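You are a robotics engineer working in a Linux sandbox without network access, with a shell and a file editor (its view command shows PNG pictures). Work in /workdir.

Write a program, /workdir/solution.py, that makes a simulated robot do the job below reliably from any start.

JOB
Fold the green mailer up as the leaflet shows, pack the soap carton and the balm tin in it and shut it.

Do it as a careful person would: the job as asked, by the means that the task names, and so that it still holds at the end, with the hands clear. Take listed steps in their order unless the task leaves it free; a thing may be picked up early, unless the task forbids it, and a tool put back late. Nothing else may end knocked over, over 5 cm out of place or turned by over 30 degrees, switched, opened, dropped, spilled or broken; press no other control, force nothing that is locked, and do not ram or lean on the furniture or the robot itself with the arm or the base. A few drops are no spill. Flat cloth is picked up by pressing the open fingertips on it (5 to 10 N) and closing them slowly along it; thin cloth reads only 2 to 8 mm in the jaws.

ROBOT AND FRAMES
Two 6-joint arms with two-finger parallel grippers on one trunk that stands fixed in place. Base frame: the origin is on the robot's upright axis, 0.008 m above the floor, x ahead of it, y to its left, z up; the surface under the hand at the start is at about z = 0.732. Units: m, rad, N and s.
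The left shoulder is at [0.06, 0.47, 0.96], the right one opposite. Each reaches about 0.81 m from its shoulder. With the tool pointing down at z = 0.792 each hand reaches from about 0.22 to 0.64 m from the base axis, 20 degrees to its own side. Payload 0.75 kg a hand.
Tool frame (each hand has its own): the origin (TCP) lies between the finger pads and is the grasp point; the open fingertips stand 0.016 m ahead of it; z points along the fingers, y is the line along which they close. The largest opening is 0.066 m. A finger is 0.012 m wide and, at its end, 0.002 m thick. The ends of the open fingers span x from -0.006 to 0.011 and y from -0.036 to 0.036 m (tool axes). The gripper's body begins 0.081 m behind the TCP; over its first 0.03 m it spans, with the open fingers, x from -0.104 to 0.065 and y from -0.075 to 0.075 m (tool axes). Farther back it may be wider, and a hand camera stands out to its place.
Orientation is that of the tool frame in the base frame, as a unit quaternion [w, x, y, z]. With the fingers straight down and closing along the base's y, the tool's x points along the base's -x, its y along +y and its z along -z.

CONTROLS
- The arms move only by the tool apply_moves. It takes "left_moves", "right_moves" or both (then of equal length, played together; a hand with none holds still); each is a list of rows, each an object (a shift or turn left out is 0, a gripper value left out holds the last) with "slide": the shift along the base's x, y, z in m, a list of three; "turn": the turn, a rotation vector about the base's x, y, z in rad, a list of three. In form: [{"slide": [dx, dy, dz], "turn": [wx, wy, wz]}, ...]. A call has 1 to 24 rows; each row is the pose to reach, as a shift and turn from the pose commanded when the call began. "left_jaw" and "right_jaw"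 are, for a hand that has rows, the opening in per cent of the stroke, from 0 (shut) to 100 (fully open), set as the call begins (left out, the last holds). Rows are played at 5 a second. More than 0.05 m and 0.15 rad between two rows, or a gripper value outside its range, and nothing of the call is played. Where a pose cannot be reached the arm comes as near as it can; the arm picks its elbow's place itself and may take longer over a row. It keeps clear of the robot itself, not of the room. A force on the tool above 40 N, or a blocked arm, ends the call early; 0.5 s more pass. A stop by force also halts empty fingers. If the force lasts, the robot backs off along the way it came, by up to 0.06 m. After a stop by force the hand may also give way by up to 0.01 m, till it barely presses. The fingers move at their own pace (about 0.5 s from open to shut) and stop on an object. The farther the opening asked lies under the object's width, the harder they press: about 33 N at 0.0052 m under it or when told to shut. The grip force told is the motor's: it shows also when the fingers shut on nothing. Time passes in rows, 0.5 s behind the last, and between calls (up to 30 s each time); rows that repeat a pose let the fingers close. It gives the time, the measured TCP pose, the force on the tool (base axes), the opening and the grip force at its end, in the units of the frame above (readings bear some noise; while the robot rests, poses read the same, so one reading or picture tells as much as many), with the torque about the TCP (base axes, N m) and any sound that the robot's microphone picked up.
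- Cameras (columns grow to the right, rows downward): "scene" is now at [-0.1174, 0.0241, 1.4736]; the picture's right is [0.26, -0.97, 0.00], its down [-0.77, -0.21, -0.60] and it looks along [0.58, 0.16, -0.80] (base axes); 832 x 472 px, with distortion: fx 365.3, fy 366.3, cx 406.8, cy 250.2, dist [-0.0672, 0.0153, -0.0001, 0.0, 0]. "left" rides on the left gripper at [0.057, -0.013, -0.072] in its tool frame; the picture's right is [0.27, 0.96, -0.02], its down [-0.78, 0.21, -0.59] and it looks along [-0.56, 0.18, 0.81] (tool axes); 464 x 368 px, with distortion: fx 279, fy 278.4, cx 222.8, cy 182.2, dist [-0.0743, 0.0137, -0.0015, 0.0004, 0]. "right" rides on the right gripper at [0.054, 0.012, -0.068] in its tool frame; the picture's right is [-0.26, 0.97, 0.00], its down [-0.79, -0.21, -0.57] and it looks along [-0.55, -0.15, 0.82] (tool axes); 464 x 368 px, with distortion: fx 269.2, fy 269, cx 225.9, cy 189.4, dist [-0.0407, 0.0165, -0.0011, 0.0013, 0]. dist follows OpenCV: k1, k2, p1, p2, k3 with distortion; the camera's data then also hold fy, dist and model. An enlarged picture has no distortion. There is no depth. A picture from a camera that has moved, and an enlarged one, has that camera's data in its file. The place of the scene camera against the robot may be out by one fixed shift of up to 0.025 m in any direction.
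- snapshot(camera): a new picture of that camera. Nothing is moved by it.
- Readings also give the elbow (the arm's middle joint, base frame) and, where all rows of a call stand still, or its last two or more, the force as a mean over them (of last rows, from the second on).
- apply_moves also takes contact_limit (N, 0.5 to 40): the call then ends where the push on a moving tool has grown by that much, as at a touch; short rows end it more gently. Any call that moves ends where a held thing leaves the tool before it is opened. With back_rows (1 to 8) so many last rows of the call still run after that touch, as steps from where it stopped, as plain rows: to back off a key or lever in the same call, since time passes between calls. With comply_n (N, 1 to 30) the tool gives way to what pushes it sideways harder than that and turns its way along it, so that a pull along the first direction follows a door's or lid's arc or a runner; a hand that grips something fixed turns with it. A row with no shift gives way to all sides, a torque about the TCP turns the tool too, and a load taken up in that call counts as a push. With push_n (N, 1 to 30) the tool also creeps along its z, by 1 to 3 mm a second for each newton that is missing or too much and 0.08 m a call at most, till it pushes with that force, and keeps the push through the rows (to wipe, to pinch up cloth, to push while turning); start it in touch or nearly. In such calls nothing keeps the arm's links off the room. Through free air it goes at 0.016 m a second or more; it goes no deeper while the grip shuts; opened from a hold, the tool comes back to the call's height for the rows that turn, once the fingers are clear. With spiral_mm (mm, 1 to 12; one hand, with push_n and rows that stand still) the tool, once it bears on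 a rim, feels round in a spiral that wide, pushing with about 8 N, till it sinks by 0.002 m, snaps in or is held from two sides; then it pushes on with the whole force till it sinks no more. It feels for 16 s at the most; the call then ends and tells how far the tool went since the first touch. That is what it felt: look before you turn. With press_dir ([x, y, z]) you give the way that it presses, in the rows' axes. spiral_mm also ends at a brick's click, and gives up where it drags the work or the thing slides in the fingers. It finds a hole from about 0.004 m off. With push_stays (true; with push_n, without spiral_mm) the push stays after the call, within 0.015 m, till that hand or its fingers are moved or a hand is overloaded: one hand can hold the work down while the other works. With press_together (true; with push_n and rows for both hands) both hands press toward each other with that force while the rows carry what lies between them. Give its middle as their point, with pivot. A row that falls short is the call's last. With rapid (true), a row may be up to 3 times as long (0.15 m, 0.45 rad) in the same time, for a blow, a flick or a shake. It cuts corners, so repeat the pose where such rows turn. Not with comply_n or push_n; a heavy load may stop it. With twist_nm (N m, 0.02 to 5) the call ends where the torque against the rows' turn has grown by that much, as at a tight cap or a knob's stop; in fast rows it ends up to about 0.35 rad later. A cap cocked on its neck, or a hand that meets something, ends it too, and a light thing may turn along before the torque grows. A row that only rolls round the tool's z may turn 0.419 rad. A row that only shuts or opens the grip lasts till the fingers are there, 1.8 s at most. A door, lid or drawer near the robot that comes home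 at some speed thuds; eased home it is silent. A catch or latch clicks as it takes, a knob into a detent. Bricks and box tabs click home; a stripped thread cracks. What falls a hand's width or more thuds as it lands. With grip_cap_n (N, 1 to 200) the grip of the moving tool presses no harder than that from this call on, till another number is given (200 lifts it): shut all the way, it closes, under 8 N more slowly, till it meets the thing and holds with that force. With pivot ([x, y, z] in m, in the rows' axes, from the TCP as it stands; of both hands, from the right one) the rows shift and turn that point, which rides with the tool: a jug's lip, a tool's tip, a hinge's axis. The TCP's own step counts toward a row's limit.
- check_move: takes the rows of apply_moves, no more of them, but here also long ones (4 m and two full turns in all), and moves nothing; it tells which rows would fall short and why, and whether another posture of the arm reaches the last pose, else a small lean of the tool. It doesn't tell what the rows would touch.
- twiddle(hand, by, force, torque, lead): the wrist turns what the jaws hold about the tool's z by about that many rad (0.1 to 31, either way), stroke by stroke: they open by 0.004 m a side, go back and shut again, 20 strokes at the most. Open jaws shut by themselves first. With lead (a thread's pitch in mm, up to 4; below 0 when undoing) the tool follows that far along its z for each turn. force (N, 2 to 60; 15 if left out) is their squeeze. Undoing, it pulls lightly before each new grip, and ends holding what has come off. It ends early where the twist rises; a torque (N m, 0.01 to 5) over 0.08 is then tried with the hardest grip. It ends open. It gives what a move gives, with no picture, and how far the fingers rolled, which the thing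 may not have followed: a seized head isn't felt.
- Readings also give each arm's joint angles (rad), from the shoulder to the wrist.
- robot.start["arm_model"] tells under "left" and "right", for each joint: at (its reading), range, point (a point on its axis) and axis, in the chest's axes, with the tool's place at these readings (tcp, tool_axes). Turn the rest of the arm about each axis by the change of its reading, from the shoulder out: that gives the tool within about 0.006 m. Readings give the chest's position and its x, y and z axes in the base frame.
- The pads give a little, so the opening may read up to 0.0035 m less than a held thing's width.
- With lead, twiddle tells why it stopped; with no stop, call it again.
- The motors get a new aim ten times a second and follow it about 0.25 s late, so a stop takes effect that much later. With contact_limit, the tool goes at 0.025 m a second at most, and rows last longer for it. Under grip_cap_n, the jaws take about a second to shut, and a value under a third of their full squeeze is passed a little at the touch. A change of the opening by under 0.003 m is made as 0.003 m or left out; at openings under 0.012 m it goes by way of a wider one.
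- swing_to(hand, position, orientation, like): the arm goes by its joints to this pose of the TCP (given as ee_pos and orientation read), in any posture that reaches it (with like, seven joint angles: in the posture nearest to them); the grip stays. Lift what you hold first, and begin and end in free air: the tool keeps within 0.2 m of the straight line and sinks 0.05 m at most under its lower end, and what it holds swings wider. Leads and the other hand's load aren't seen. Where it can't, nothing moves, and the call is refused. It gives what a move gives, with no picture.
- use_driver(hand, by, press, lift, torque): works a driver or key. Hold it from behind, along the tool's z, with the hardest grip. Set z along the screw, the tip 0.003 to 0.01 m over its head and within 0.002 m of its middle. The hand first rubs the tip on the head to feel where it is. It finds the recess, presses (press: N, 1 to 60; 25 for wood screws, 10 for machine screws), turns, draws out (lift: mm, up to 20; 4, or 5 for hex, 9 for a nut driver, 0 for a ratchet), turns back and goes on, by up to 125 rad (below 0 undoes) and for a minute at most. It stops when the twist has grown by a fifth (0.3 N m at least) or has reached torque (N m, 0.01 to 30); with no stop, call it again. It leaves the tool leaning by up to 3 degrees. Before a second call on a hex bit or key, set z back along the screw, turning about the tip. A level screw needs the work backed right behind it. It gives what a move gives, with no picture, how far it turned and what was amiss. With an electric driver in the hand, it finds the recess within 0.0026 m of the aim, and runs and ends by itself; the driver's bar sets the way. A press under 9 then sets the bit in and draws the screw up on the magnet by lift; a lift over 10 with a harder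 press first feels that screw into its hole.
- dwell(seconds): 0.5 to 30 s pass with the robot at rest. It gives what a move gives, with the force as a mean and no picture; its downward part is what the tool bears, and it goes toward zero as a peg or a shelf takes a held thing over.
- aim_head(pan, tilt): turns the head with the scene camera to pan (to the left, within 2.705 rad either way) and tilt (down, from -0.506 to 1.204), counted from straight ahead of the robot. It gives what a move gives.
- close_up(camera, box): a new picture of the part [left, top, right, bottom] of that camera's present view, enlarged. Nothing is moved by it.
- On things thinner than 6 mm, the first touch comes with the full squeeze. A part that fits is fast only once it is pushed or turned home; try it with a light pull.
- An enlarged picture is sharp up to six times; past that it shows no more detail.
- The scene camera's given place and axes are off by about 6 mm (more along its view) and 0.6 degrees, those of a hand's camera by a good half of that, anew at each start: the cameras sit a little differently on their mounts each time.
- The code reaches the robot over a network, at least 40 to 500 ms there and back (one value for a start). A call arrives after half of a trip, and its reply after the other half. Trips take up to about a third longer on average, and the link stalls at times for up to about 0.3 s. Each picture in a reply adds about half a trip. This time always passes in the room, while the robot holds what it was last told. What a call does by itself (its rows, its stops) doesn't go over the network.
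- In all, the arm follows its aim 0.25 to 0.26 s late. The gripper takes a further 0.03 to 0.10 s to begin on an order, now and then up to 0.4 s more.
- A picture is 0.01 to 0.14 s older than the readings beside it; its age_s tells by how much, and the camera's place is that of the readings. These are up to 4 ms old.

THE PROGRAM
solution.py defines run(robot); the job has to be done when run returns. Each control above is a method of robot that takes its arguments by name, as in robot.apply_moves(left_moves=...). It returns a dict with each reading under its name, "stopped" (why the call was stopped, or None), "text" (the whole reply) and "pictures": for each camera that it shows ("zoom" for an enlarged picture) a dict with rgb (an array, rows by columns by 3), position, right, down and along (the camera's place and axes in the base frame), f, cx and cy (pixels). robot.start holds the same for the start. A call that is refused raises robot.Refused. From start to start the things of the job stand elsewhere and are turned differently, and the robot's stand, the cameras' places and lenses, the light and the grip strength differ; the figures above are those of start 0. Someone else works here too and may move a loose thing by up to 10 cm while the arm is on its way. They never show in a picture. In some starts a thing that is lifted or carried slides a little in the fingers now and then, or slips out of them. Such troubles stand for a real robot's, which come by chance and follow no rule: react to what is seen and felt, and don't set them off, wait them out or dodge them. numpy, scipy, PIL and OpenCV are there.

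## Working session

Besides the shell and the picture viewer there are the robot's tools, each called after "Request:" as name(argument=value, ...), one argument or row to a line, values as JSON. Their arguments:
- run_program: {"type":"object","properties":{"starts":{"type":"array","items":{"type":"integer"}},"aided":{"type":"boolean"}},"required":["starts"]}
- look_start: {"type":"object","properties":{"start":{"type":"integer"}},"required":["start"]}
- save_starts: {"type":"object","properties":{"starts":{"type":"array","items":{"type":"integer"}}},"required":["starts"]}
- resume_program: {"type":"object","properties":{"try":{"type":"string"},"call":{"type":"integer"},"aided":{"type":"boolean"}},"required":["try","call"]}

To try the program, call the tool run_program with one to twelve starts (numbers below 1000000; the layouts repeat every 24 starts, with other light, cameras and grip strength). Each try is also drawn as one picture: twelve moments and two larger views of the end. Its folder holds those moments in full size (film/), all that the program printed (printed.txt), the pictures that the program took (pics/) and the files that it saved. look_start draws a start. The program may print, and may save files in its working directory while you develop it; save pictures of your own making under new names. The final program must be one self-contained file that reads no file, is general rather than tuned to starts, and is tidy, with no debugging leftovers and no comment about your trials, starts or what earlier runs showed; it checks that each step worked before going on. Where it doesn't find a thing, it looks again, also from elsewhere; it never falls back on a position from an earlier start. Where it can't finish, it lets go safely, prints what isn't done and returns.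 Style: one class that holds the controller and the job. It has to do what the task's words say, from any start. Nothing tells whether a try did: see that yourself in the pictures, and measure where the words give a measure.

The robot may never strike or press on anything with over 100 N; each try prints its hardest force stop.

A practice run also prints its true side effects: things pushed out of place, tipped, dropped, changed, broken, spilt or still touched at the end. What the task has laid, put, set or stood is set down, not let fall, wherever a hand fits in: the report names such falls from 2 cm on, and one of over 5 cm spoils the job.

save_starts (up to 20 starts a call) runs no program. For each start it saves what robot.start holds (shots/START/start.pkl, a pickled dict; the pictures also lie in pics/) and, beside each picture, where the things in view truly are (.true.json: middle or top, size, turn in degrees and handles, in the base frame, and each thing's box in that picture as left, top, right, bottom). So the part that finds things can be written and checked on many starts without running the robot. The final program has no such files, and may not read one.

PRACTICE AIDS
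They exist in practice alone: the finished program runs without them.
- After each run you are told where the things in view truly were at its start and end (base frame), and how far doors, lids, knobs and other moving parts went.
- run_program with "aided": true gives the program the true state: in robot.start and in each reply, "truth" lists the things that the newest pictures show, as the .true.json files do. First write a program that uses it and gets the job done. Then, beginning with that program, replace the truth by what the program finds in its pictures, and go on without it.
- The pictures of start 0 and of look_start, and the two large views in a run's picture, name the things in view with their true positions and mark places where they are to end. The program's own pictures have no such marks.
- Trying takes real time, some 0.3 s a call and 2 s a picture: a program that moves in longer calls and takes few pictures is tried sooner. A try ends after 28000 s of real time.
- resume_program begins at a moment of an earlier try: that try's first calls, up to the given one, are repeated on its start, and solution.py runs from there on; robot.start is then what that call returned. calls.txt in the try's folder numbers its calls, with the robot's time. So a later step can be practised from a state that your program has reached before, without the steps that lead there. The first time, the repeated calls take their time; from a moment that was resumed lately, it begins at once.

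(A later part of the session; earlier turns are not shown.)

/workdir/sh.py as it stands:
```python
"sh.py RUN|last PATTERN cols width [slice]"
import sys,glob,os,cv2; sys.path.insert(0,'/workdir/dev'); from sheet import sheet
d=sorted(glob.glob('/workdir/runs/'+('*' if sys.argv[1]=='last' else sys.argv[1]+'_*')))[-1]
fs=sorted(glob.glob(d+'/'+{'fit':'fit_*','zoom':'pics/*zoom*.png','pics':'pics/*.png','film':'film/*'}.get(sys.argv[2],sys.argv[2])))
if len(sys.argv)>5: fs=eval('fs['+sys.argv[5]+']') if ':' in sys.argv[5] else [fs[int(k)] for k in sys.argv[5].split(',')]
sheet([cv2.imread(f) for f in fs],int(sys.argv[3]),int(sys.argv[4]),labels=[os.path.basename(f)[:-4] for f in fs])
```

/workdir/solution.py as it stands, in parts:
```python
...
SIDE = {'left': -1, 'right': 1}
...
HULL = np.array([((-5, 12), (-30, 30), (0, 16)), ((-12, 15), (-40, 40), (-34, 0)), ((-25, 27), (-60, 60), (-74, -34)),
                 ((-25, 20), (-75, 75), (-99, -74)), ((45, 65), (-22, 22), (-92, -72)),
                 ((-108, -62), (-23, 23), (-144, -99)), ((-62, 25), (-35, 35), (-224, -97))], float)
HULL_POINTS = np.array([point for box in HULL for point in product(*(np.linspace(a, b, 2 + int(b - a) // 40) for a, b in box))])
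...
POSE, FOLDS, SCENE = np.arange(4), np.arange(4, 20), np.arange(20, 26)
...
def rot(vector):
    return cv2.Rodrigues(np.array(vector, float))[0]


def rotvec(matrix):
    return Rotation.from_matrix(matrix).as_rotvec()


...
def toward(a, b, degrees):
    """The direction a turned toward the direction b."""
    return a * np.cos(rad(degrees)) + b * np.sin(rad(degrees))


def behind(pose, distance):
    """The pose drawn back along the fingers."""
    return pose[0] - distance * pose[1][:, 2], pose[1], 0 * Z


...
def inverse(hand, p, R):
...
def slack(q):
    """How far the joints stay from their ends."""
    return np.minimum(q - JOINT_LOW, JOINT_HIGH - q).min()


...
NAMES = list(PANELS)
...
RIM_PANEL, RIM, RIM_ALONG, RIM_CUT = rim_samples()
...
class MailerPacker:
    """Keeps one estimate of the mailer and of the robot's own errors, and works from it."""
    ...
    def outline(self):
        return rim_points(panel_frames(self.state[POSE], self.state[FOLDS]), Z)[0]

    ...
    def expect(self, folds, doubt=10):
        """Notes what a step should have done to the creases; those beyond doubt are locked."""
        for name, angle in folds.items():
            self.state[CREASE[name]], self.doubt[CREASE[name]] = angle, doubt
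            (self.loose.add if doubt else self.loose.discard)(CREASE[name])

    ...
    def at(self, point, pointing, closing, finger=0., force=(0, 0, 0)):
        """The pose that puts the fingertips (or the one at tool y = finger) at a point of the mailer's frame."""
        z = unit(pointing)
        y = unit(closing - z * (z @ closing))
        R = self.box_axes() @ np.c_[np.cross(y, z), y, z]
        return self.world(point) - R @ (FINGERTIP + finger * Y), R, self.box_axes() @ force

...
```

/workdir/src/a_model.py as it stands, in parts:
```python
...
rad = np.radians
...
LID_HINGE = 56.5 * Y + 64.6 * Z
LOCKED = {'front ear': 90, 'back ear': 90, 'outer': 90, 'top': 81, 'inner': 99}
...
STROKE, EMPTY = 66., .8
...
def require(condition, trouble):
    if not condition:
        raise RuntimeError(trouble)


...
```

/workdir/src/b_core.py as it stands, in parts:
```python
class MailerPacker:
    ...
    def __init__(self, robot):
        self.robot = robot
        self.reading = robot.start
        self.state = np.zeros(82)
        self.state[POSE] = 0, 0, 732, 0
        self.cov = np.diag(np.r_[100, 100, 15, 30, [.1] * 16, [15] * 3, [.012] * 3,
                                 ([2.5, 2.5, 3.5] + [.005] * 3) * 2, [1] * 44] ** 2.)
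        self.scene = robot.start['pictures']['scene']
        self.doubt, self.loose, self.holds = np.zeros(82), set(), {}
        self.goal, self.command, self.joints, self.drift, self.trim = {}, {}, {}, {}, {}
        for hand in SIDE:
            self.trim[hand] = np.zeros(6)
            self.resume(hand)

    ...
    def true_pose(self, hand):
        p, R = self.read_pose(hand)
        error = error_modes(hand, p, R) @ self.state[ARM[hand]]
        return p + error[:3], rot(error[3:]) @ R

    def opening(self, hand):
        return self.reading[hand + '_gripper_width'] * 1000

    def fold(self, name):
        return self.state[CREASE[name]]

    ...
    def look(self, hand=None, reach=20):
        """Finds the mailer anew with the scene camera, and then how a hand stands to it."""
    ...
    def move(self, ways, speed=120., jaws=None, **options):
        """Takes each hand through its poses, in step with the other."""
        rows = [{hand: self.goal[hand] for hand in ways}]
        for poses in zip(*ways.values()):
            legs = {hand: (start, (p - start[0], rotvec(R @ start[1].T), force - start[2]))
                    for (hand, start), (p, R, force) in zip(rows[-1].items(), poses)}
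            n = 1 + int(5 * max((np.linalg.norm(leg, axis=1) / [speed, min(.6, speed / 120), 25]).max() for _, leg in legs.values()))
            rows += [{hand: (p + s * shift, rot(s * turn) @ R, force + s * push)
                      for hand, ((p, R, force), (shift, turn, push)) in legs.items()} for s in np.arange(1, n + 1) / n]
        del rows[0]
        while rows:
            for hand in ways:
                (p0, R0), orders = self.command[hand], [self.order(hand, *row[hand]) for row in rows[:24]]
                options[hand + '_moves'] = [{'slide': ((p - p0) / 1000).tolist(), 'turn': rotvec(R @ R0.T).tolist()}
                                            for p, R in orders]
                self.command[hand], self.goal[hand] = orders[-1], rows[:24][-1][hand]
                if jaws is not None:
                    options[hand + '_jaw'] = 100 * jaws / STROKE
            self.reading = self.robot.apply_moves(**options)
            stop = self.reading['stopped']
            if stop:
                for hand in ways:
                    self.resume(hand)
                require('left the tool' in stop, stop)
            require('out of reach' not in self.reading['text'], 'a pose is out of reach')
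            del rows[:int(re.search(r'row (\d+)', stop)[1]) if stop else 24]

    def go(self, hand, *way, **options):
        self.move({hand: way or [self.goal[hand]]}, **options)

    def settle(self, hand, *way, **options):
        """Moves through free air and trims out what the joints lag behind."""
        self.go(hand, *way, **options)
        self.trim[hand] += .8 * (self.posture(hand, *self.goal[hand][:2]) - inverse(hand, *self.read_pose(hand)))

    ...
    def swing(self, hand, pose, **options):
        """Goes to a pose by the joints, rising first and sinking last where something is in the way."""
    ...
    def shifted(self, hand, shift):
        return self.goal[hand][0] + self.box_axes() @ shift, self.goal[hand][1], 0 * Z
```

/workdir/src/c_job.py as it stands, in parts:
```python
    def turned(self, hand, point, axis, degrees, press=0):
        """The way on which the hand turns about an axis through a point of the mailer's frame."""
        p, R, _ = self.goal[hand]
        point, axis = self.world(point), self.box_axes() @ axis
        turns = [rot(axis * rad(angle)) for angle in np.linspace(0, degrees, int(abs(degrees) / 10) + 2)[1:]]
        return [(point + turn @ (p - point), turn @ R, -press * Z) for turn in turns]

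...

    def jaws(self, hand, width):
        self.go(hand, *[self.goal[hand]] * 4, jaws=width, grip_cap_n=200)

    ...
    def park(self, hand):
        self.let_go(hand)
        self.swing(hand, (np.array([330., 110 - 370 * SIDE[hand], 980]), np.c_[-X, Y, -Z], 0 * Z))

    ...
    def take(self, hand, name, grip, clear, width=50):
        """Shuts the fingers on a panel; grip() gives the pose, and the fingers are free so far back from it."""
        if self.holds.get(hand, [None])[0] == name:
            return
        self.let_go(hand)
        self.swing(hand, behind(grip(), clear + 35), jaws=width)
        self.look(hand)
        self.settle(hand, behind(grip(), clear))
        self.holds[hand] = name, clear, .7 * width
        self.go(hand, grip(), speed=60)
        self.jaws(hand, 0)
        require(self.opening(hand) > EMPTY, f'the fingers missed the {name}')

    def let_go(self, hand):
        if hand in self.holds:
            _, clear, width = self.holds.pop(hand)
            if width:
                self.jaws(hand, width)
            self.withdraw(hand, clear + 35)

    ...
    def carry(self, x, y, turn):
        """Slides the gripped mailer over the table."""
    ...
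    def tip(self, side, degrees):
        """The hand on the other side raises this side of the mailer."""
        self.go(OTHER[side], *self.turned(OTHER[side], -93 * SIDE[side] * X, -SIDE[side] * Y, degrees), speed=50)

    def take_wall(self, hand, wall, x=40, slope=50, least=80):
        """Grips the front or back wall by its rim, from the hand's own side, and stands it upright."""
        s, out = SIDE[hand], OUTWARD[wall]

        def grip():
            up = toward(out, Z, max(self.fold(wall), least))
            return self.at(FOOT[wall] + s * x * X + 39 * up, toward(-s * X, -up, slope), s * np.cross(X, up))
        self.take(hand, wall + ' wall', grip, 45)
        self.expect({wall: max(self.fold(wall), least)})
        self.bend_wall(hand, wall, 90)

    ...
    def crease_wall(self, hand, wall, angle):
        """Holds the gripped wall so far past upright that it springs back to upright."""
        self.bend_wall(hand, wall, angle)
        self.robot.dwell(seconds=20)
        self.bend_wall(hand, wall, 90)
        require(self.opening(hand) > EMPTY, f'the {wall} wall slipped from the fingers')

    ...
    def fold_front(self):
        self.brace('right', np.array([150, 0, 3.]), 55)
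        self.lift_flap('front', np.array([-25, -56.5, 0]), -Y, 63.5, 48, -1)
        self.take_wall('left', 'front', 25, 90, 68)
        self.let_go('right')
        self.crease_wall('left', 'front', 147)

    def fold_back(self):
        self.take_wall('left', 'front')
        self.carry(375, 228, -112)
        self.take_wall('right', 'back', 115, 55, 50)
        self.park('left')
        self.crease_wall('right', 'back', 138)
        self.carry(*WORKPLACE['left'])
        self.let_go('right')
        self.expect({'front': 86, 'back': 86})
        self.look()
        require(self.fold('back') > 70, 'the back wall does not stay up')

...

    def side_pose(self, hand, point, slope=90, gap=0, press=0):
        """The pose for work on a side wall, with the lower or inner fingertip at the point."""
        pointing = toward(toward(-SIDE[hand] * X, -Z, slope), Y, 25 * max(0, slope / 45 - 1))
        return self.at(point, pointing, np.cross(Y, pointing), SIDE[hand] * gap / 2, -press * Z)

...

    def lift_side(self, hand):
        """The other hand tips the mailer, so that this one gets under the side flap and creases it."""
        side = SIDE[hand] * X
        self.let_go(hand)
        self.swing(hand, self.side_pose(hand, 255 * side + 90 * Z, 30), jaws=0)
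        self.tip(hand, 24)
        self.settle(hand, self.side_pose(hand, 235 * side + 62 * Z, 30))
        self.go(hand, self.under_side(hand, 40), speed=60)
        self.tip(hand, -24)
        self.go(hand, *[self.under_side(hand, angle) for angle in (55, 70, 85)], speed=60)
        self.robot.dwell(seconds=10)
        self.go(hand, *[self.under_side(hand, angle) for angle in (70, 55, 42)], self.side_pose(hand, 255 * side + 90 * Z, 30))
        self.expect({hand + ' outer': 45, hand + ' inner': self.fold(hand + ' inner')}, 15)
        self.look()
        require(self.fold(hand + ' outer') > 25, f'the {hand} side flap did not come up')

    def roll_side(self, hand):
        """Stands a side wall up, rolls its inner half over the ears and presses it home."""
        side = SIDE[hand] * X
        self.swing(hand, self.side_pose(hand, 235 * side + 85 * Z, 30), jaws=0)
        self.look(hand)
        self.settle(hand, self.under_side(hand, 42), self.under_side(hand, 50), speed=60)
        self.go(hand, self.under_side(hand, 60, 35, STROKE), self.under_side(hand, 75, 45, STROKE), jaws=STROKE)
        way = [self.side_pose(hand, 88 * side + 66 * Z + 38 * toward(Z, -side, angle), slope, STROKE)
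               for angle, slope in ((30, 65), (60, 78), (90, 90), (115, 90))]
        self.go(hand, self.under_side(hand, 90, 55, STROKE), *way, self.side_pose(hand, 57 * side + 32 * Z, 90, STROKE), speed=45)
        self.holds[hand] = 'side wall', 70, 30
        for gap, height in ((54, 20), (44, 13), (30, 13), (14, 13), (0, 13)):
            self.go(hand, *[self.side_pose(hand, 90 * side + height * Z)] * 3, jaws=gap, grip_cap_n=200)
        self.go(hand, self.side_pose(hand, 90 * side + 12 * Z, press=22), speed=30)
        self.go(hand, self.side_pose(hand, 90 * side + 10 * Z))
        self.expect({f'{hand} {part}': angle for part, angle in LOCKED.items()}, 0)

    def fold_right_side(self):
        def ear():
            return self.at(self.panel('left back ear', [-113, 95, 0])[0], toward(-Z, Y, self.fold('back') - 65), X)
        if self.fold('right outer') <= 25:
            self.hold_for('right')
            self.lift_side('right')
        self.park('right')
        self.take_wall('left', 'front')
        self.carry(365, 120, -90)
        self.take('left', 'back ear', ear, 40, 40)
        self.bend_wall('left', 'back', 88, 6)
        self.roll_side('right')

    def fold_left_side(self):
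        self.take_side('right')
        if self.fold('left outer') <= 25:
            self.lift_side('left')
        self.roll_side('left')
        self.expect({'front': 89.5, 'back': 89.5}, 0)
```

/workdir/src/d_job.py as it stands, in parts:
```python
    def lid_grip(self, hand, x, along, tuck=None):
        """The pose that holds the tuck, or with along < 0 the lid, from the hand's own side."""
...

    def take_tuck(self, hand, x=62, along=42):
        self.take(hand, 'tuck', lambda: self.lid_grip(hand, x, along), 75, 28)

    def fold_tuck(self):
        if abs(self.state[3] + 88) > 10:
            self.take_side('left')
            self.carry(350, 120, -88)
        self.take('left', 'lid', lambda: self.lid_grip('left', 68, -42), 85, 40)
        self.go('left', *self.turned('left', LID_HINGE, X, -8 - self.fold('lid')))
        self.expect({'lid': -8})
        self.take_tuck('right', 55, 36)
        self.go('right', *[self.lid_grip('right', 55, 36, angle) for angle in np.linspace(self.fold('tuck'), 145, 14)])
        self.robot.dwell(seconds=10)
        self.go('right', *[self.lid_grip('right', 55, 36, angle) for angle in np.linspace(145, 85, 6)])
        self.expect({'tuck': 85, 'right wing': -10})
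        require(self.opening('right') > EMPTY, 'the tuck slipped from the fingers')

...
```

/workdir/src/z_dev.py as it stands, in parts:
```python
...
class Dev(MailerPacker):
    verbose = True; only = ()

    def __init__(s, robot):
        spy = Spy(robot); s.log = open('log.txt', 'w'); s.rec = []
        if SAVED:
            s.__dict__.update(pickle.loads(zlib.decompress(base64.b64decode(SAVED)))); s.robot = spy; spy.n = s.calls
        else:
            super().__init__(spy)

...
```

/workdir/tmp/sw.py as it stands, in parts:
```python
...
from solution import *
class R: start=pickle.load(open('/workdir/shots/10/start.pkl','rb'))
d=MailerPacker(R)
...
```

```bash
cd /workdir && grep -B9 -A2 click runs/050_*/log.txt | cut -c1-150; tail -12 runs/047_*/log.txt | cut -c1-150;  tail -14 runs/049_*/log.txt | cut -c1-150
```

```text
272 l -158,0,72 e-2,0,-1 F-2,8,-10 w0 g24 M395,122,-90,t1 LbE=85 LfE=89 Li=6 Lo=42 Lt=7 f=88
273 l -143,1,68 e0,1,0 F-1,-2,-8 w66 g0 M394,122,-90,t0 LbE=88 LfE=89 Li=5 Lo=71 Lt=6 f=88
274 ===== leftup
275 l -91,4,35 e-1,4,3 F1,1,8 w66 g1 M397,120,-91,t0 LbE=89 LfE=89 Li=44 Lo=89 Lt=98 f=88
276 l -89,2,21 e1,2,1 F3,1,5 w54 g1 M397,120,-91,t0 LbE=89 LfE=89 Li=59 Lo=89 Lt=98 f=88
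277 l -87,0,15 e3,0,2 F1,-2,7 w44 g1 M396,121,-91,t0 LbE=89 LfE=89 Li=63 Lo=89 Lt=98 f=88
278 l -83,-3,14 e7,-3,1 F1,-2,3 w30 g1 M392,125,-91,t0 LbE=89 LfE=89 Li=63 Lo=89 Lt=98 b=89 f=88
279 l -88,-2,14 e2,-2,1 F-3,-5,7 w16 g9 M392,124,-91,t0 LbE=90 LfE=90 Li=100 Lo=89 Lt=73 b=89 f=88
280 l -89,0,14 e1,0,1 F-3,-2,6 w9 g16 M395,123,-91,t0 LbE=90 LfE=90 Li=110 Lo=90 Lt=70 b=89 f=88
281 l -89,0,12 e1,0,0 F1,2,20 w9 g16 M395,123,-91,t0 LbE=90 LfE=90 Li=100 Lo=90 Lt=80 b=89 f=88 heard: click, click
282 l -90,1,13 e0,1,3 F-4,-3,-1 w9 g16 M395,123,-91,t0 LbE=90 LfE=90 Li=100 Lo=90 Lt=81 b=89 f=89
282 ===== lpinch
230 r 90,4,36 e0,4,4 F-3,2,7 w66 g1 M382,159,-77,t0 LbE=90 LfE=89 RbE=90 RfE=90 Ri=60 Ro=90 Rt=88 b=89 f=84
231 r 90,2,22 e0,2,2 F1,-1,6 w54 g1 M382,159,-77,t0 LbE=90 LfE=89 RbE=90 RfE=90 Ri=73 Ro=90 Rt=89 b=89 f=84
232 r 87,0,14 e-3,0,4 F11,-8,6 w46 g1 M382,159,-77,t0 LbE=90 LfE=89 RbE=89 RfE=89 Ri=76 Ro=89 Rt=88 b=89 f=84
233 r 85,0,13 e-5,0,5 F2,-3,6 w37 g1 M382,156,-76,t0 LbE=89 LfE=89 RbE=89 RfE=89 Ri=78 Ro=89 Rt=87 b=89 f=84
234 r 83,-2,13 e-7,-2,5 F7,-7,5 w24 g1 M381,153,-76,t0 LbE=88 LfE=89 RbE=89 RfE=89 Ri=82 Ro=89 Rt=84 b=89 f=84
235 r 85,-1,13 e-5,-1,5 F10,-10,8 w16 g10 M382,153,-76,t0 LbE=88 LfE=89 RbE=90 RfE=89 Ri=99 Ro=89 Rt=73 b=89 f=84
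236 r 87,1,13 e-3,1,5 F3,-4,6 w9 g15 M383,155,-76,t0 LbE=88 LfE=89 RbE=90 RfE=90 Ri=111 Ro=90 Rt=69 b=89 f=84
236 ===== pinched
237 r 86,1,13 e-4,1,5 F0,1,0 w40 g0 M383,155,-76,t0 LbE=88 LfE=89 RbE=89 RfE=89 Ri=95 Ro=89 Rt=69 b=89 f=84
238 r 91,-34,95 e1,0,-6 F-6,5,-7 w40 g0 M382,155,-76,t0 LbE=88 LfE=89 RbE=86 RfE=86 Ri=59 Ro=51 Rt=49 b=89
239 r 172,-33,96 e2,1,-5 F-14,11,-3 w40 g0 M382,155,-76,t0 LbE=88 LfE=89 RfE=86 Ri=59 Ro=51 Rt=49 b=89 lid=5
240 ===== rside
223 r 85,-2,26 e-4,-2,2 F7,-7,3 w28 g9 M379,147,-79,t1 RbE=89 RfE=89 Ri=107 Ro=89 Rt=49 b=77 f=88
224 r 85,-1,26 e-4,-1,2 F9,-8,4 w27 g7 M380,147,-78,t1 RbE=89 RfE=90 Ri=110 Ro=89 Rt=48 b=78 f=88
225 r 88,-8,6 e-1,-8,-4 F17,-16,30 w24 g6 M378,145,-80,t1 RbE=89 RfE=90 Ri=114 Ro=90 Rt=50 b=79 f=89
226 r 86,-3,9 e-3,-3,-1 F6,-6,-3 w24 g5 M381,148,-78,t3 RbE=89 RfE=90 Ri=114 Ro=90 Rt=51 b=79 f=91
227 r 89,-4,12 e0,-4,-12 F-22,17,-12 w21 g6 M380,146,-79,t3 RbE=89 RfE=90 Ri=115 Ro=90 Rt=52 b=80 f=91
228 r 93,-3,12 e4,-3,-12 F-23,17,-10 w11 g9 M381,147,-78,t3 RbE=90 RfE=90 Ri=123 Ro=90 Rt=55 b=80 f=91
229 r 93,-4,5 e4,-4,-5 F0,-3,29 w9 g10 M379,148,-78,t0 RbE=90 RfE=90 Ri=120 Ro=90 Rt=59 b=81 f=91
230 r 91,2,8 e2,2,-2 F10,-7,-4 w9 g11 M383,151,-77,t2 RbE=90 RfE=90 Ri=120 Ro=90 Rt=60 b=81 f=91
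231 r 90,-1,19 e1,-1,-5 F-10,8,-8 w20 g1 M381,148,-78,t0 RbE=90 RfE=90 Ri=118 Ro=90 Rt=52 b=81 f=89
232 r 93,-1,18 e4,-1,-6 F-9,7,-1 w8 g21 M381,149,-78,t0 RbE=90 RfE=90 Ri=121 Ro=90 Rt=58 b=81 f=89
233 r 92,0,17 e0,0,0 F4,-3,2 w8 g14 M382,150,-78,t0 RbE=90 RfE=90 Ri=119 Ro=90 Rt=60 b=81 f=89 stopped in row 8 (right hand): the force on the tool pa
233 ERR a move was cut short (stopped in row 8 (right hand): the force on the tool passed its limit at 40 N (the readings are from after the stop); th
```

```bash
cd /workdir && cat > tmp/sp.py <<'E'
import sys,pickle; sys.path.insert(0,'/workdir')
from solution import *
class R: start=pickle.load(open('/workdir/shots/10/start.pkl','rb'))
d=MailerPacker(R)
d.expect({'back':90,'front':88,'tuck':25,'lid':3})
def room(poses,names):
    things=d.outline()[np.isin(RIM_PANEL,[NAMES.index(n) for n in names])]
    points = np.array([(things - p) @ R for p, R, _ in poses])[:, :, None]
    return np.linalg.norm(points - np.clip(points, HULL[..., 0], HULL[..., 1]), axis=3).min((1, 2))
def dense(ps): return [(a[0]+s*(b[0]-a[0]),rot(s*rotvec(b[1]@a[1].T))@a[1],0) for a,b in zip(ps,ps[1:]) for s in np.arange(4)/4]+ps[-1:]
for hand in SIDE:
 for P in [(365,120,-100),(365,120,-90),(365,120,-80),(365,120,-70)]+[(400,100,-100)]*(hand=='left'):
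  d.state[POSE]=P[0],P[1],730,P[2]
  for l0,l1 in((0,30),(12,30),(20,30)):
    side=SIDE[hand]*X
    def sp(point,slope=90,gap=0):
        lean=np.interp(slope,(30,45,90),(0,l0,l1))
        pointing = toward(toward(-side, -Z, slope), Y, lean)
        return d.at(point-Y*min(25,.55*(point[2]-13)), pointing, np.cross(Y, pointing), SIDE[hand] * gap / 2)
    us=lambda a,s=30,g=0: sp(95*side+95*toward(side,Z,a),s,g)
    ps=[sp(235*side+85*Z,30),us(42),us(75,40,66),us(90,40,66)]+[sp(88*side+66*Z+39*toward(Z,-side,a),s,66) for a,s in ((50, 46), (90, 70), (115, 90))]+[sp(90*side+13*Z),behind(sp(90*side+13*Z),100)]
    ps=dense(ps); q=np.array([inverse(hand,*p[:2]) for p in ps]); H=np.vstack([HULL_POINTS@p[1].T+p[0] for p in ps])
    print(P,hand,l0,'slack %.2f'%slack(q),'q1 %.2f q4 %.2f q5 %.2f'%(q[:,1].max(),q[:,4].min(),abs(q[:,5]).max()),'room',room(ps,['lid','tuck',hand+' wing'])[1:].reshape(-1,4).min(1).astype(int),'deck %d'%np.maximum(H[:,0]-170,H[:,2]-833).min())
E
python3 tmp/sp.py
```

```text
(365, 120, -100) left 0 slack -0.04 q1 0.60 q4 0.16 q5 2.03 room [62 46 46 21 21  5 10 12] deck 59
(365, 120, -100) left 12 slack -0.14 q1 0.60 q4 0.06 q5 2.03 room [62 54 53 38 30  7 10 12] deck 59
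(365, 120, -100) left 20 slack -0.15 q1 0.60 q4 0.05 q5 2.28 room [62 58 58 52 33  9 10 12] deck 59
(365, 120, -90) left 0 slack -0.07 q1 0.52 q4 0.13 q5 2.08 room [62 46 46 21 21  5 10 12] deck 48
(365, 120, -90) left 12 slack -0.16 q1 0.52 q4 0.04 q5 2.13 room [62 54 53 38 30  7 10 12] deck 48
(365, 120, -90) left 20 slack -0.08 q1 0.52 q4 0.12 q5 2.95 room [62 58 58 52 33  9 10 12] deck 48
(365, 120, -80) left 0 slack -0.11 q1 0.49 q4 0.09 q5 2.14 room [62 46 46 21 21  5 10 12] deck 37
(365, 120, -80) left 12 slack -0.11 q1 0.49 q4 0.09 q5 2.75 room [62 54 53 38 30  7 10 12] deck 37
(365, 120, -80) left 20 slack -0.04 q1 0.49 q4 0.21 q5 2.89 room [62 58 58 52 33  9 10 12] deck 37
(365, 120, -70) left 0 slack -0.14 q1 0.51 q4 0.06 q5 2.43 room [62 46 46 21 21  5 10 12] deck 6
(365, 120, -70) left 12 slack -0.11 q1 0.51 q4 0.21 q5 3.05 room [62 54 53 38 30  7 10 12] deck 6
(365, 120, -70) left 20 slack -0.13 q1 0.51 q4 0.33 q5 3.13 room [62 58 58 52 33  9 10 12] deck 6
(400, 100, -100) left 0 slack 0.03 q1 0.66 q4 0.23 q5 1.74 room [62 46 46 21 21  5 10 12] deck 87
(400, 100, -100) left 12 slack -0.07 q1 0.66 q4 0.13 q5 1.74 room [62 54 53 38 30  7 10 12] deck 87
(400, 100, -100) left 20 slack -0.13 q1 0.66 q4 0.07 q5 1.74 room [62 58 58 52 33  9 10 12] deck 87
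(365, 120, -100) right 0 slack 0.03 q1 1.01 q4 0.23 q5 1.69 room [62 46 46 21 21  5 10 12] deck 37
(365, 120, -100) right 12 slack -0.15 q1 1.01 q4 0.05 q5 2.01 room [62 54 53 38 30  7 10 12] deck 37
(365, 120, -100) right 20 slack -0.05 q1 1.01 q4 0.19 q5 2.86 room [62 58 58 52 33  9 10 12] deck 37
(365, 120, -90) right 0 slack 0.18 q1 0.96 q4 0.38 q5 1.54 room [62 46 46 21 21  5 10 12] deck 48
(365, 120, -90) right 12 slack -0.06 q1 0.96 q4 0.14 q5 1.56 room [62 54 53 38 30  7 10 12] deck 48
(365, 120, -90) right 20 slack -0.14 q1 0.96 q4 0.06 q5 2.26 room [62 58 58 52 33  9 10 12] deck 48
(365, 120, -80) right 0 slack 0.27 q1 0.93 q4 0.50 q5 1.38 room [62 46 46 21 21  5 10 12] deck 59
(365, 120, -80) right 12 slack 0.09 q1 0.93 q4 0.29 q5 1.38 room [62 54 53 38 30  7 10 12] deck 59
(365, 120, -80) right 20 slack -0.06 q1 0.93 q4 0.14 q5 1.38 room [62 58 58 52 33  9 10 12] deck 59
(365, 120, -70) right 0 slack 0.28 q1 0.92 q4 0.58 q5 1.17 room [62 46 46 21 21  5 10 12] deck 70
(365, 120, -70) right 12 slack 0.22 q1 0.92 q4 0.42 q5 1.17 room [62 54 53 38 30  7 10 12] deck 70
(365, 120, -70) right 20 slack 0.08 q1 0.92 q4 0.28 q5 1.17 room [62 58 58 52 33  9 10 12] deck 70
```

```bash
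cd /workdir && python3 - <<'E'
p='src/c_job.py'; s=open(p).read()
s=s.replace("crease_wall('left', 'front', 147)","crease_wall('left', 'front', 142)")
a=s.index("    def side_pose("); b=s.index("    def lift_side(")
s=s[:a]+'''    def side_pose(self, hand, out, up, slope=90, gap=0, press=0):
        """The pose for work on a side wall, with the upper or inner fingertip so far out and up; it leans away from the lid."""
        lean = np.interp(slope, (48, 80), (0, 30))
        pointing = toward(toward(-SIDE[hand] * X, -Z, slope), Y, lean)
        point = np.array([SIDE[hand] * out, max(-28, .55 * (13 - up)) * (lean > 0), up])
        return self.at(point, pointing, np.cross(Y, pointing), SIDE[hand] * gap / 2, -press * Z)

    def under_side(self, hand, angle, slope=30, gap=0):
        return self.side_pose(hand, 95 + 95 * np.cos(rad(angle)), min(86, 95 * np.sin(rad(angle))), slope, gap)

    def take_side(self, hand):
        self.take(hand, 'side wall', lambda: self.side_pose(hand, 90, 36), 50, 40)

'''+s[b:]
s=s.replace("self.side_pose(hand, 255 * side + 90 * Z, 30)","self.side_pose(hand, 255, 90, 30)").replace("self.side_pose(hand, 235 * side + 62 * Z, 30)","self.side_pose(hand, 235, 62, 30)")
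s=s.replace('''creases it."""
        side = SIDE[hand] * X
''','''creases it."""
''')
a=s.index("    def roll_side("); b=s.index("    def fold_right_side(")
s=s[:a]+'''    def roll_side(self, hand):
        """Stands a side wall up, rolls its inner half over the ears and presses it down till its tabs click home."""
        pose = partial(self.side_pose, hand)
        self.let_go(hand)
        self.swing(hand, pose(235, 85, 30), jaws=0)
        self.look(hand)
        self.settle(hand, self.under_side(hand, 42), self.under_side(hand, 50), speed=60)
        self.go(hand, self.under_side(hand, 60, 35, STROKE), self.under_side(hand, 75, 42, STROKE), jaws=STROKE)
        self.holds[hand] = 'side wall', 70, 30
        way = (95, 86, 46), (78, 96, 52), (57, 90, 60), (50, 66, 80), (53, 50, 90), (57, 32, 90)
        self.go(hand, *[pose(*step, STROKE) for step in way], speed=45)
        self.expect({hand + ' outer': 52, hand + ' top': 50, hand + ' inner': 58}, 15)
        self.clicks = 0
        for gap, height in ((54, 20), (44, 13), (30, 13), (14, 13), (0, 13)):
            self.go(hand, *[pose(90, height)] * 3, jaws=gap, grip_cap_n=200)
        self.go(hand, pose(90, 12, press=22), speed=30)
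        for squeeze in (6, 12, 200, 6, 200):
            if self.clicks < 2:
                self.go(hand, *[pose(90, 12)] * 3, jaws=22)
                self.go(hand, pose(90, 26), speed=30)
                self.jaws(hand, 0, squeeze)
                self.go(hand, pose(90, 22, press=22), speed=30)
        require(self.clicks, f'the tabs of the {hand} side did not click home')
        self.go(hand, self.shifted(hand, -2 * Z))
        self.expect({f'{hand} {part}': angle for part, angle in LOCKED.items()}, 0)
        self.expect({'front': 89, 'back': 89}, 0)

'''+s[b:]
s=s.replace("self.carry(365, 120, -90)","self.carry(365, 120, -84)").replace("""        self.take_side('right')
        if""","""        self.park('left')
        self.take_side('right')
        self.look()
        self.carry(395, 115, -100)
        if""").replace("""        self.roll_side('left')
        self.expect({'front': 89.5, 'back': 89.5}, 0)
""","""        self.roll_side('left')
""")
s=s.replace("def jaws(self, hand, width):","def jaws(self, hand, width, squeeze=200):").replace("jaws=width, grip_cap_n=200)","jaws=width, grip_cap_n=squeeze)")
s=s.replace("""f'the fingers missed the {name}')
""","""f'the fingers missed the {name}')
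        require(self.lag(hand) < 10, f'the fingers are caught at the {name}')
""")
s=s.replace("-SIDE[side] * Y, degrees), speed=50)","-SIDE[side] * Y, degrees, 5 * (degrees < 0)), speed=50)")
s=s.replace("self.take(hand, wall + ' wall', grip, 45)","self.take(hand, wall + ' wall', grip, 45, 50 if wall == 'front' else 60)")
open(p,'w').write(s)
p='src/b_core.py'; s=open(p).read()
s=s.replace("self.doubt, self.loose, self.holds = np.zeros(82), set(), {}","self.doubt, self.loose, self.holds, self.clicks = np.zeros(82), set(), {}, 0")
s=s.replace("            stop = self.reading['stopped']\n","            self.clicks += ''.join(re.findall('heard.*', self.reading['text'])).count('click')\n            stop = self.reading['stopped']\n")
s=s.replace("    def opening(self","""    def lag(self, hand):
        return np.linalg.norm(self.true_pose(hand)[0] - self.goal[hand][0])

    def opening(self""")
open(p,'w').write(s)
p='src/z_dev.py'; s=open(p).read()
s=s.replace("verbose = True; only = ()","clicks = 0")
open(p,'w').write(s)
E
./mk a1; python3 dry.py 10 | grep -v '^$' | grep -v '^='; ./mk a1 063 lift_back
```

```text
 151 park left {'tuck/hull2': '1/24:0 2/24:0 3/24:10'} [-12. -10. 119.   0.  70.  29.]
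 153 bend_wall right {'deck': 1.0} [ 76.  61.  63. -77.  45.  47.]
 199 tip left {'q5': 3.01} [ -7.  32. 140. -94.  64. 172.]
 211 take left {'tuck/hull4': '21/23:9 22/23:2 23/23:0'} [-50.  13. 118.  28.  39. 104.]
 249 park left {'tuck/hull4': '1/24:10', 'tuck/hull2': '2/24:0', 'tuck/hull1': '3/24:0', 'tuck/hull0': '4/24:0'} [-32.  -7. 113.  14.  66.  74.]
 264 roll_side left {'q4': 0.17, 'jump': 1.0} [ -46.   26.  121.   70.   18. -101.]
 297 withdraw left {'deck': 1.0} [ -76.   16.  112.   32.   64. -124.]
 303 take left {'deck': 1.0} [ -69.   28.  117.   41.   49. -131.]
 304 jaws left {'deck': 1.0} [ -69.   28.  117.   41.   49. -131.]
 305 carry left {'deck': 1.0} [ -57.   21.  129.   66.   28. -118.]
063_start10 call 121
```

Request:
resume_program(
  try="063_start10",
  call=121,
  aided=true,
)

```text
start 10: the program ran to its end; ended at 659 s after 168 calls; force stops 0; side effects: order box left back ear is still touched; order box right side is still touched; order box right inner is still touched; order box flap is still touched; picture: runs/067_start10/film.png
truly, at the start (base frame, m): green mailer middle [0.331, 0.165, 0.737], turned -88.0 degrees; soap carton middle [0.331, -0.12, 0.755], turned 168.0 degrees; green mailer inside top [0.335, 0.165, 0.738], turned -88.0 degrees; balm tin middle [0.357, -0.193, 0.754], turned -92.0 degrees; order board middle [0.344, -0.174, 0.74], turned -168.0 degrees; green mailer right inner wall middle [0.337, -0.029, 0.737], turned to 0.0 degrees (shut 90.0, open 0.0); green mailer right wall top middle [0.336, 0.005, 0.737], turned to 0.0 degrees (shut 90.0, open 0.0); green mailer left outer wall middle [0.327, 0.29, 0.737], turned to -0.0 degrees (shut 90.0, open 0.0); green mailer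 left back ear middle [0.414, 0.283, 0.737], turned to 0.0 degrees (shut 90.0, open 0.0); green mailer back wall middle [0.419, 0.168, 0.737], turned to -0.0 degrees (shut 90.0, open 0.0); green mailer right outer wall middle [0.335, 0.04, 0.737], turned to -0.0 degrees (shut 90.0, open 0.0); green mailer left wall top middle [0.326, 0.325, 0.737], turned to 0.0 degrees (shut 90.0, open 0.0); green mailer left front ear middle [0.241, 0.277, 0.737], turned to -0.0 degrees (shut 90.0, open 0.0); green mailer front wall middle [0.243, 0.163, 0.737], turned to 0.0 degrees (shut 90.0, open 0.0); green mailer left inner wall middle [0.325, 0.359, 0.737], turned to 0.0 degrees (shut 90.0, open 0.0); green mailer right front ear middle [0.248, 0.048, 0.737], turned to -0.0 degrees (shut 90.0, open 0.0)
truly, at the end (base frame, m): green mailer middle [0.352, 0.119, 0.738], turned -93.0 degrees; soap carton middle [0.331, -0.12, 0.755], turned 168.0 degrees; green mailer inside top [0.356, 0.119, 0.739], turned -93.0 degrees; balm tin middle [0.357, -0.193, 0.754], turned -92.0 degrees; green mailer right back ear middle [0.379, 0.027, 0.768], turned to 89.5 degrees (shut 90.0, open 0.0); green mailer left back ear middle [0.39, 0.204, 0.768], turned to 96.6 degrees (shut 90.0, open 0.0); green mailer right inner wall middle [0.347, 0.032, 0.772], turned to 110.1 degrees (shut 90.0, open 0.0); green mailer right outer wall middle [0.347, 0.026, 0.769], turned to 89.9 degrees (shut 90.0, open 0.0); green mailer right wall top middle [0.348, 0.029, 0.802], turned to 70.0 degrees (shut 90.0, open 0.0); green mailer left front ear middle [0.323, 0.209, 0.771], turned to 93.6 degrees (shut 90.0, open 0.0); green mailer left outer wall middle [0.359, 0.243, 0.742], turned to 8.7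 degrees (shut 90.0, open 0.0); green mailer right front ear middle [0.312, 0.031, 0.771], turned to 89.5 degrees (shut 90.0, open 0.0); green mailer left lid wing middle [0.419, 0.22, 0.855], turned to 0.1 degrees (shut 90.0, open 0.0); green mailer right lid wing middle [0.406, 0.01, 0.855], turned to 1.2 degrees (shut 90.0, open 0.0); green mailer left wall top middle [0.361, 0.278, 0.748], turned to 0.5 degrees (shut 90.0, open 0.0); green mailer back wall middle [0.41, 0.116, 0.769], turned to 88.5 degrees (shut 90.0, open 0.0)
truly, parts that move: green mailer right inner wall turns from 90 (shut) to 0 (open) degrees: 0 at the start, 0 to 110.5 on the way, 110.1 at the end; green mailer right wall top turns from 90 (shut) to 0 (open) degrees: 0 at the start, 0 to 91.2 on the way, 70 at the end; green mailer left outer wall turns from 90 (shut) to 0 (open) degrees: -0 at the start, -0 to 23.3 on the way, 8.7 at the end; green mailer left back ear turns from 90 (shut) to 0 (open) degrees: 0 at the start, -1.8 to 143.7 on the way, 96.6 at the end; green mailer back wall turns from 90 (shut) to 0 (open) degrees: -0 at the start, -0 to 135.8 on the way, 88.5 at the end; green mailer right outer wall turns from 90 (shut) to 0 (open) degrees: -0 at the start, -0.2 to 90 on the way, 89.9 at the end; green mailer left wall top turns from 90 (shut) to 0 (open) degrees: 0 at the start, 0 to 1 on the way, 0.5 at the end; green mailer left front ear turns from 90 (shut) to 0 (open) degrees: -0 at the start, -6.7 to 160.5 on the way, 93.6 at the end
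```

```bash
cd /workdir && ./lg 200 | grep -E '!|=====| fit' | tail -n +22
```

```text
235 fit 236/245 367,185,733,-90 off 8,0,3,0 t0 f=90 b=62 tuck=19 LfE=92 LbE=86 Li=54 RfE=87 RbE=89
235 ===== fold_ear_right_front
245 fit 211/236 365,185,733,-90 off 8,0,3,-0 t0 f=90 b=62 tuck=19 LfE=93 LbE=85 Lo=0(#9) Li=54 RfE=86 RbE=93 Ro=45 Ri=5
252 fit 240/285 367,117,733,-85 off 8,1,3,1 t0 f=82 b=63 tuck=18 LfE=95 LbE=85 Lo=0(#9) Li=58 RfE=93 RbE=89 Ro=44 Ri=5
259 fit 201/223 368,118,733,-84 off 8,1,3,-0 t0 f=83 b=89 tuck=20 LfE=95 LbE=89 Lo=0(#9) Li=58 RfE=93 RbE=88 Ro=44 Ri=5
289 !ERR the tabs of the right side did not click home
```

```bash
cd /workdir && ./lg 160 | sed 's/L[io]=[0-9]*//g; s/[LR][bf]E=[89][0-9]//g' | awk '($1>=260 && $1<=278)' | grep -v ' fit' | tr -s ' '; python3 sh.py last film 2 700 -2:; ls runs/067*/film
```

```text
260 handfit 93/100 [0.7 1.5 1.2]
261 roll_side r 157,1,73 e1,1,0 F1,1,-7 w0.0 g24 M376,119,-84,t0 Ro=50 b=89
262 roll_side r 142,0,61 e0,0,-1 F2,1,-8 w65.6 g0 M376,119,-84,t0 Ro=74
263 roll_side r 84,-11,42 e-6,0,10 F9,-7,8 w65.9 g1 M353,140,-100,t0 LbE=106 Ri=58 Ro=89 Rt=91 b=89
264 roll_side r 86,-1,28 e-4,3,8 F13,-7,9 w54.3 g1 M357,138,-97,t0 LbE=104 Ri=72 Ro=89 Rt=91 b=89
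265 roll_side r 85,6,27 e-5,6,14 F12,-6,10 w44.8 g2 M360,133,-95,t0 LbE=101 Ri=73 Ro=89 Rt=91 b=89
266 roll_side r 81,6,28 e-9,6,15 F4,-3,9 w31.3 g5 M360,131,-94,t1 LbE=100 Ri=73 Ro=89 Rt=91 b=89
267 roll_side r 79,6,30 e-11,6,17 F1,0,7 w19.2 g26 M360,128,-94,t1 Ri=78 Ro=89 Rt=87 b=89
268 roll_side r 79,6,30 e-11,6,17 F2,-2,6 w18.9 g26 M360,128,-94,t1 Ri=79 Ro=89 Rt=86 b=89
269 roll_side r 80,6,26 e-10,6,14 F-9,6,31 w17.3 g21 M359,128,-93,t0 Ri=86 Ro=89 Rt=82 b=89
270 roll_side r 84,8,26 e-6,7,14 F2,0,0 w23.5 g4 M360,128,-93,t0 Ri=92 Ro=89 Rt=78 b=89
271 roll_side r 84,-6,33 e-6,1,7 F-13,8,-5 w24.0 g5 M352,127,-97,t3 LbE=102 Ri=93 Ro=89 Rt=77 b=90
272 jaws r 85,-7,33 e-5,0,7 F-8,5,-3 w23.8 g4 M351,127,-97,t3 LbE=102 Ri=96 Ro=89 Rt=75 b=90
273 roll_side r 90,-2,25 e0,3,3 F0,0,26 w24.0 g5 M354,125,-95,t0 Ri=102 Ro=90 Rt=72 b=89
274 roll_side r 90,10,29 e0,9,17 F9,-4,6 w22.4 g0 M360,124,-92,t1 Ri=103 Ro=90 Rt=71 b=89
275 roll_side r 86,-5,32 e-4,2,6 F-15,11,-4 w23.5 g4 M352,128,-97,t2 LbE=102 Ri=103 Ro=90 Rt=71 b=89
276 jaws r 85,-6,34 e-5,1,8 F-6,4,1 w14.3 g9 M351,124,-97,t3 LbE=101 Ri=105 Ro=90 Rt=70 b=89
277 roll_side r 90,-2,26 e0,3,4 F5,-2,24 w9.7 g10 M353,122,-94,t0 Ri=110 Ro=90 Rt=70 b=89
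278 roll_side r 91,11,29 e1,10,17 F16,-7,6 w21.6 g0 M359,123,-92,t1 Ri=109 Ro=90 Rt=69 b=89
00_236s.png
01_262s.png
02_281s.png
03_316s.png
04_342s.png
05_397s.png
06_423s.png
07_471s.png
08_498s.png
09_560s.png
10_594s.png
11_659s.png
```

View /workdir/tmp/m.png

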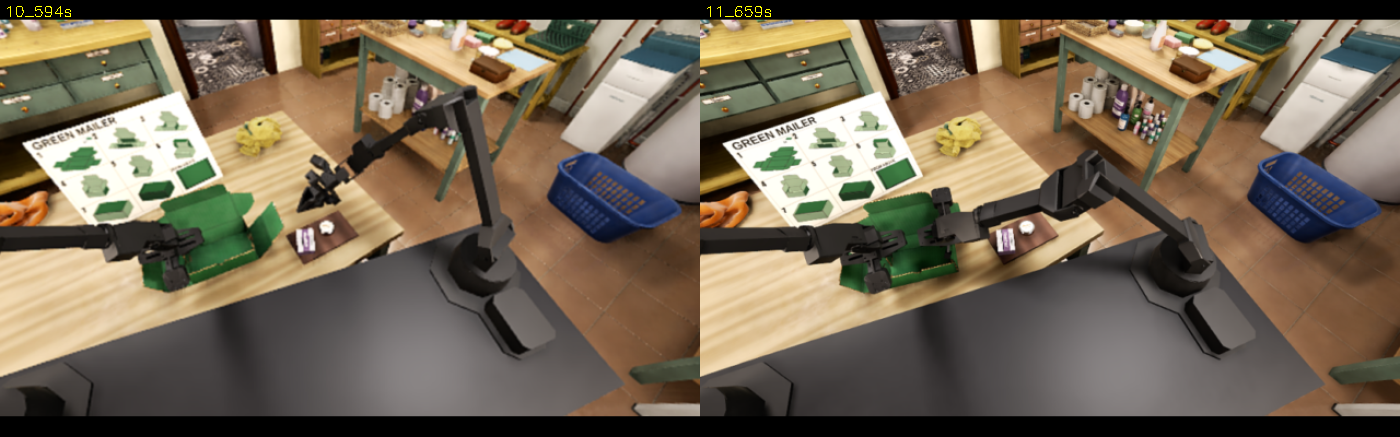

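```bash
cd /workdir && python3 - <<'E'
s=open('tmp/sp.py').read()
s=s[:s.index("for hand in SIDE:")]+'''
for hand in SIDE:
 res=[]
 for P in product((355,375,400),(115,140),(-105,-97,-90,-82,-75,-65)):
  d.state[POSE]=P[0],P[1],730,P[2]
  for s0,l0,l1 in product((55,60,66),(15,25,35),(22,)):
    side=SIDE[hand]*X
    def sp(out,up,slope=90,gap=0):
        pointing = toward(toward(-side, -Z, slope), Y, np.interp(slope,(s0,90),(l0,l1)))
        return d.at(out*side+up*Z-8*Y, pointing, -np.cross(Y, pointing), -SIDE[hand] * gap / 2)
    us=lambda a,g=0: sp(95+102*np.cos(rad(a)),102*np.sin(rad(a)),s0,g)
    ps=[sp(215,110,s0),sp(205,50,s0),us(55),us(90,66),sp(57,90,75,66),sp(50,66,90,66),sp(90,13),behind(sp(90,13),100)]
    ps=dense(ps); q=np.array([inverse(hand,*p[:2]) for p in ps]); H=np.vstack([HULL_POINTS@p[1].T+p[0] for p in ps]); deck=np.maximum(H[:,0]-170,H[:,2]-833).min()
    if deck>25: res.append((s0,round(slack(q),2),P,l0,'q1 %.2f q4 %.2f q5 %.2f'%(q[:,1].max(),q[:,4].min(),abs(q[:,5]).max()),int(deck),ps))
 for s0 in (55,60,66):
  for r in sorted([r for r in res if r[0]==s0],key=lambda r:-r[1])[:4]: print(hand,*r[:-1],room(r[-1],['lid','tuck',hand+' wing'])[1:].reshape(-1,4).min(1).astype(int))
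'''
open('tmp/sp.py','w').write(s)
E
python3 tmp/sp.py
```

```text
left 55 0.04 (400, 115, -90) 15 q1 0.51 q4 0.24 q5 2.93 46 [14  0  0  0  0  6 10]
left 55 0.01 (375, 140, -97) 15 q1 0.45 q4 0.27 q5 2.99 39 [39  0  0  0  0  4 13]
left 55 0.01 (400, 140, -97) 15 q1 0.48 q4 0.31 q5 2.99 56 [38  0  0  0  0  0  0]
left 55 0.01 (400, 140, -90) 15 q1 0.48 q4 0.24 q5 2.99 46 [38  0  0  0  0  0  4]
left 60 0.01 (375, 140, -90) 15 q1 0.45 q4 0.22 q5 2.99 31 [36 12 11 10  9 13 24]
left 60 -0.0 (355, 115, -105) 15 q1 0.46 q4 0.27 q5 3.00 34 [ 4  0  0  0  2 14 19]
left 60 -0.01 (375, 115, -105) 25 q1 0.48 q4 0.21 q5 3.01 45 [6 0 0 0 0 0 6]
left 60 -0.01 (400, 140, -90) 15 q1 0.48 q4 0.26 q5 3.01 46 [32  0  0  0  0  0  4]
left 66 -0.01 (375, 115, -105) 25 q1 0.48 q4 0.20 q5 3.01 45 [0 0 0 0 0 0 6]
left 66 -0.01 (400, 140, -105) 25 q1 0.49 q4 0.24 q5 3.01 63 [27  0  0  0  0  0  0]
left 66 -0.04 (355, 115, -105) 25 q1 0.46 q4 0.16 q5 2.97 34 [ 0  0  0  0  9 14 19]
left 66 -0.04 (375, 140, -105) 25 q1 0.45 q4 0.20 q5 3.04 45 [24  0  0  0  0  0  0]
right 55 0.04 (400, 115, -90) 35 q1 0.99 q4 0.24 q5 1.87 38 [154 120 108  86  62  69  82]
right 55 0.04 (400, 140, -90) 35 q1 1.10 q4 0.24 q5 1.90 38 [137 110  96  69  53  61  71]
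right 55 0.03 (400, 115, -75) 25 q1 0.97 q4 0.25 q5 2.97 63 [120  88  82  64  48  55  67]
right 55 0.02 (400, 115, -65) 35 q1 0.98 q4 0.22 q5 2.90 83 [98 67 64 57 39 45 55]
right 60 0.05 (400, 140, -90) 35 q1 1.10 q4 0.25 q5 1.90 38 [137 109  96  70  53  61  71]
right 60 0.03 (400, 115, -90) 35 q1 0.99 q4 0.23 q5 1.87 38 [153 119 108  87  62  69  82]
right 60 0.0 (400, 140, -90) 15 q1 1.10 q4 0.20 q5 2.89 46 [129 103  85  58  52  61  71]
right 60 -0.01 (400, 140, -65) 35 q1 1.07 q4 0.19 q5 3.01 83 [74 54 54 37 29 34 44]
right 66 0.15 (375, 140, -82) 15 q1 1.02 q4 0.35 q5 2.76 39 [124 105  90  63  62  73  85]
right 66 0.13 (400, 140, -82) 15 q1 1.07 q4 0.40 q5 2.79 58 [104  84  71  46  42  54  64]
right 66 0.11 (375, 115, -82) 15 q1 0.94 q4 0.33 q5 2.89 39 [139 117 103  79  74  81  95]
right 66 0.1 (400, 140, -90) 15 q1 1.10 q4 0.30 q5 2.39 46 [124  99  81  57  52  61  71]
```

```bash
cd /workdir && python3 - <<'E'
p='src/c_job.py'; s=open(p).read()
s=s.replace("""        lean = np.interp(slope, (48, 80), (0, 30))
        pointing = toward(toward(-SIDE[hand] * X, -Z, slope), Y, lean)
        point = np.array([SIDE[hand] * out, max(-28, .55 * (13 - up)) * (lean > 0), up])
        return self.at(point, pointing,""","""        pointing = toward(toward(-SIDE[hand] * X, -Z, slope), Y, np.interp(slope, (55, 90), (0, 22)))
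        return self.at(np.array([SIDE[hand] * out, 0, up]), pointing,""")
s=s.replace("(95, 86, 46), (78, 96, 52), (57, 90, 60), (50, 66, 80), (53, 50, 90), (57, 32, 90)","(95, 86, 52), (73, 97, 60), (56, 86, 72), (50, 66, 90), (53, 50, 90), (57, 32, 90)")
s=s.replace("""        self.roll_side('right')
""","""        self.open_lid('right')
        self.roll_side('right')
""")
s=s.replace("""    def fold_right_side(self):""",'''    def lean_lid(self, hand, angle):
        self.go(hand, *self.turned(hand, LID_HINGE, X, angle - self.fold('lid')), speed=70)
        self.expect({'lid': angle})

    def open_lid(self, hand):
        """Creases the lid backward, out of the hands' way."""
        if self.fold('lid') > -15:
            self.take_lid(hand)
            self.lean_lid(hand, -50)
            self.robot.dwell(seconds=10)
            self.lean_lid(hand, -28)

    def fold_right_side(self):''')
open(p,'w').write(s)
p='src/d_job.py'; s=open(p).read()
s=s.replace("""        self.take('left', 'lid', lambda: self.lid_grip('left', 68, -42), 85, 40)
        self.go('left', *self.turned('left', LID_HINGE, X, -8 - self.fold('lid')))
        self.expect({'lid': -8})
""","""        self.take_lid('left')
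        self.lean_lid('left', -8)
""").replace("    def take_tuck(","""    def take_lid(self, hand):
        self.take(hand, 'lid', lambda: self.lid_grip(hand, 68, -42), 85, 40)

    def take_tuck(""")
open(p,'w').write(s)
E
./mk a1; python3 dry.py 10 | grep -v '^$' | grep -v '^='; ./mk a1 067 fold_ear_right_front
```

```text
 151 park left {'tuck/hull2': '1/24:0 2/24:0 3/24:10'} [-12. -10. 119.   0.  70.  29.]
 153 bend_wall right {'deck': 1.0} [ 76.  61.  63. -77.  45.  47.]
 199 tip left {'q5': 3.01} [ -7.  32. 140. -94.  64. 172.]
 211 take left {'tuck/hull4': '21/23:9 22/23:2 23/23:0'} [-50.  13. 118.  28.  39. 104.]
 216 take right {'items': 1.0} [ 26.  49.  93. 102.  79.  28.]
 217 take right {'items': 1.0} [ 26.  51.  93. 107.  79.  27.]
 218 take right {'items': 1.0} [ 30.  52.  89. 110.  76.  29.]
 219 take right {'items': 1.0} [ 39.  58.  76. 115.  67.  34.]
 220 jaws right {'items': 1.0} [ 39.  58.  76. 115.  67.  34.]
 221 lean_lid right {'items': 1.0, 'q1': 1.22} [ 36.  70.  55. 109.  66. 102.]
 223 lean_lid right {'items': 1.0} [ 37.  63.  64. 111.  67.  76.]
 224 jaws right {'items': 1.0} [ 37.  63.  64. 111.  67.  76.]
 225 withdraw right {'items': 1.0} [ 24.  54.  83. 104.  78.  70.]
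 226 roll_side right {'items': 1.0} [ 26.  27. 109.  82.  56. -35.]
067_start10 call 235
```

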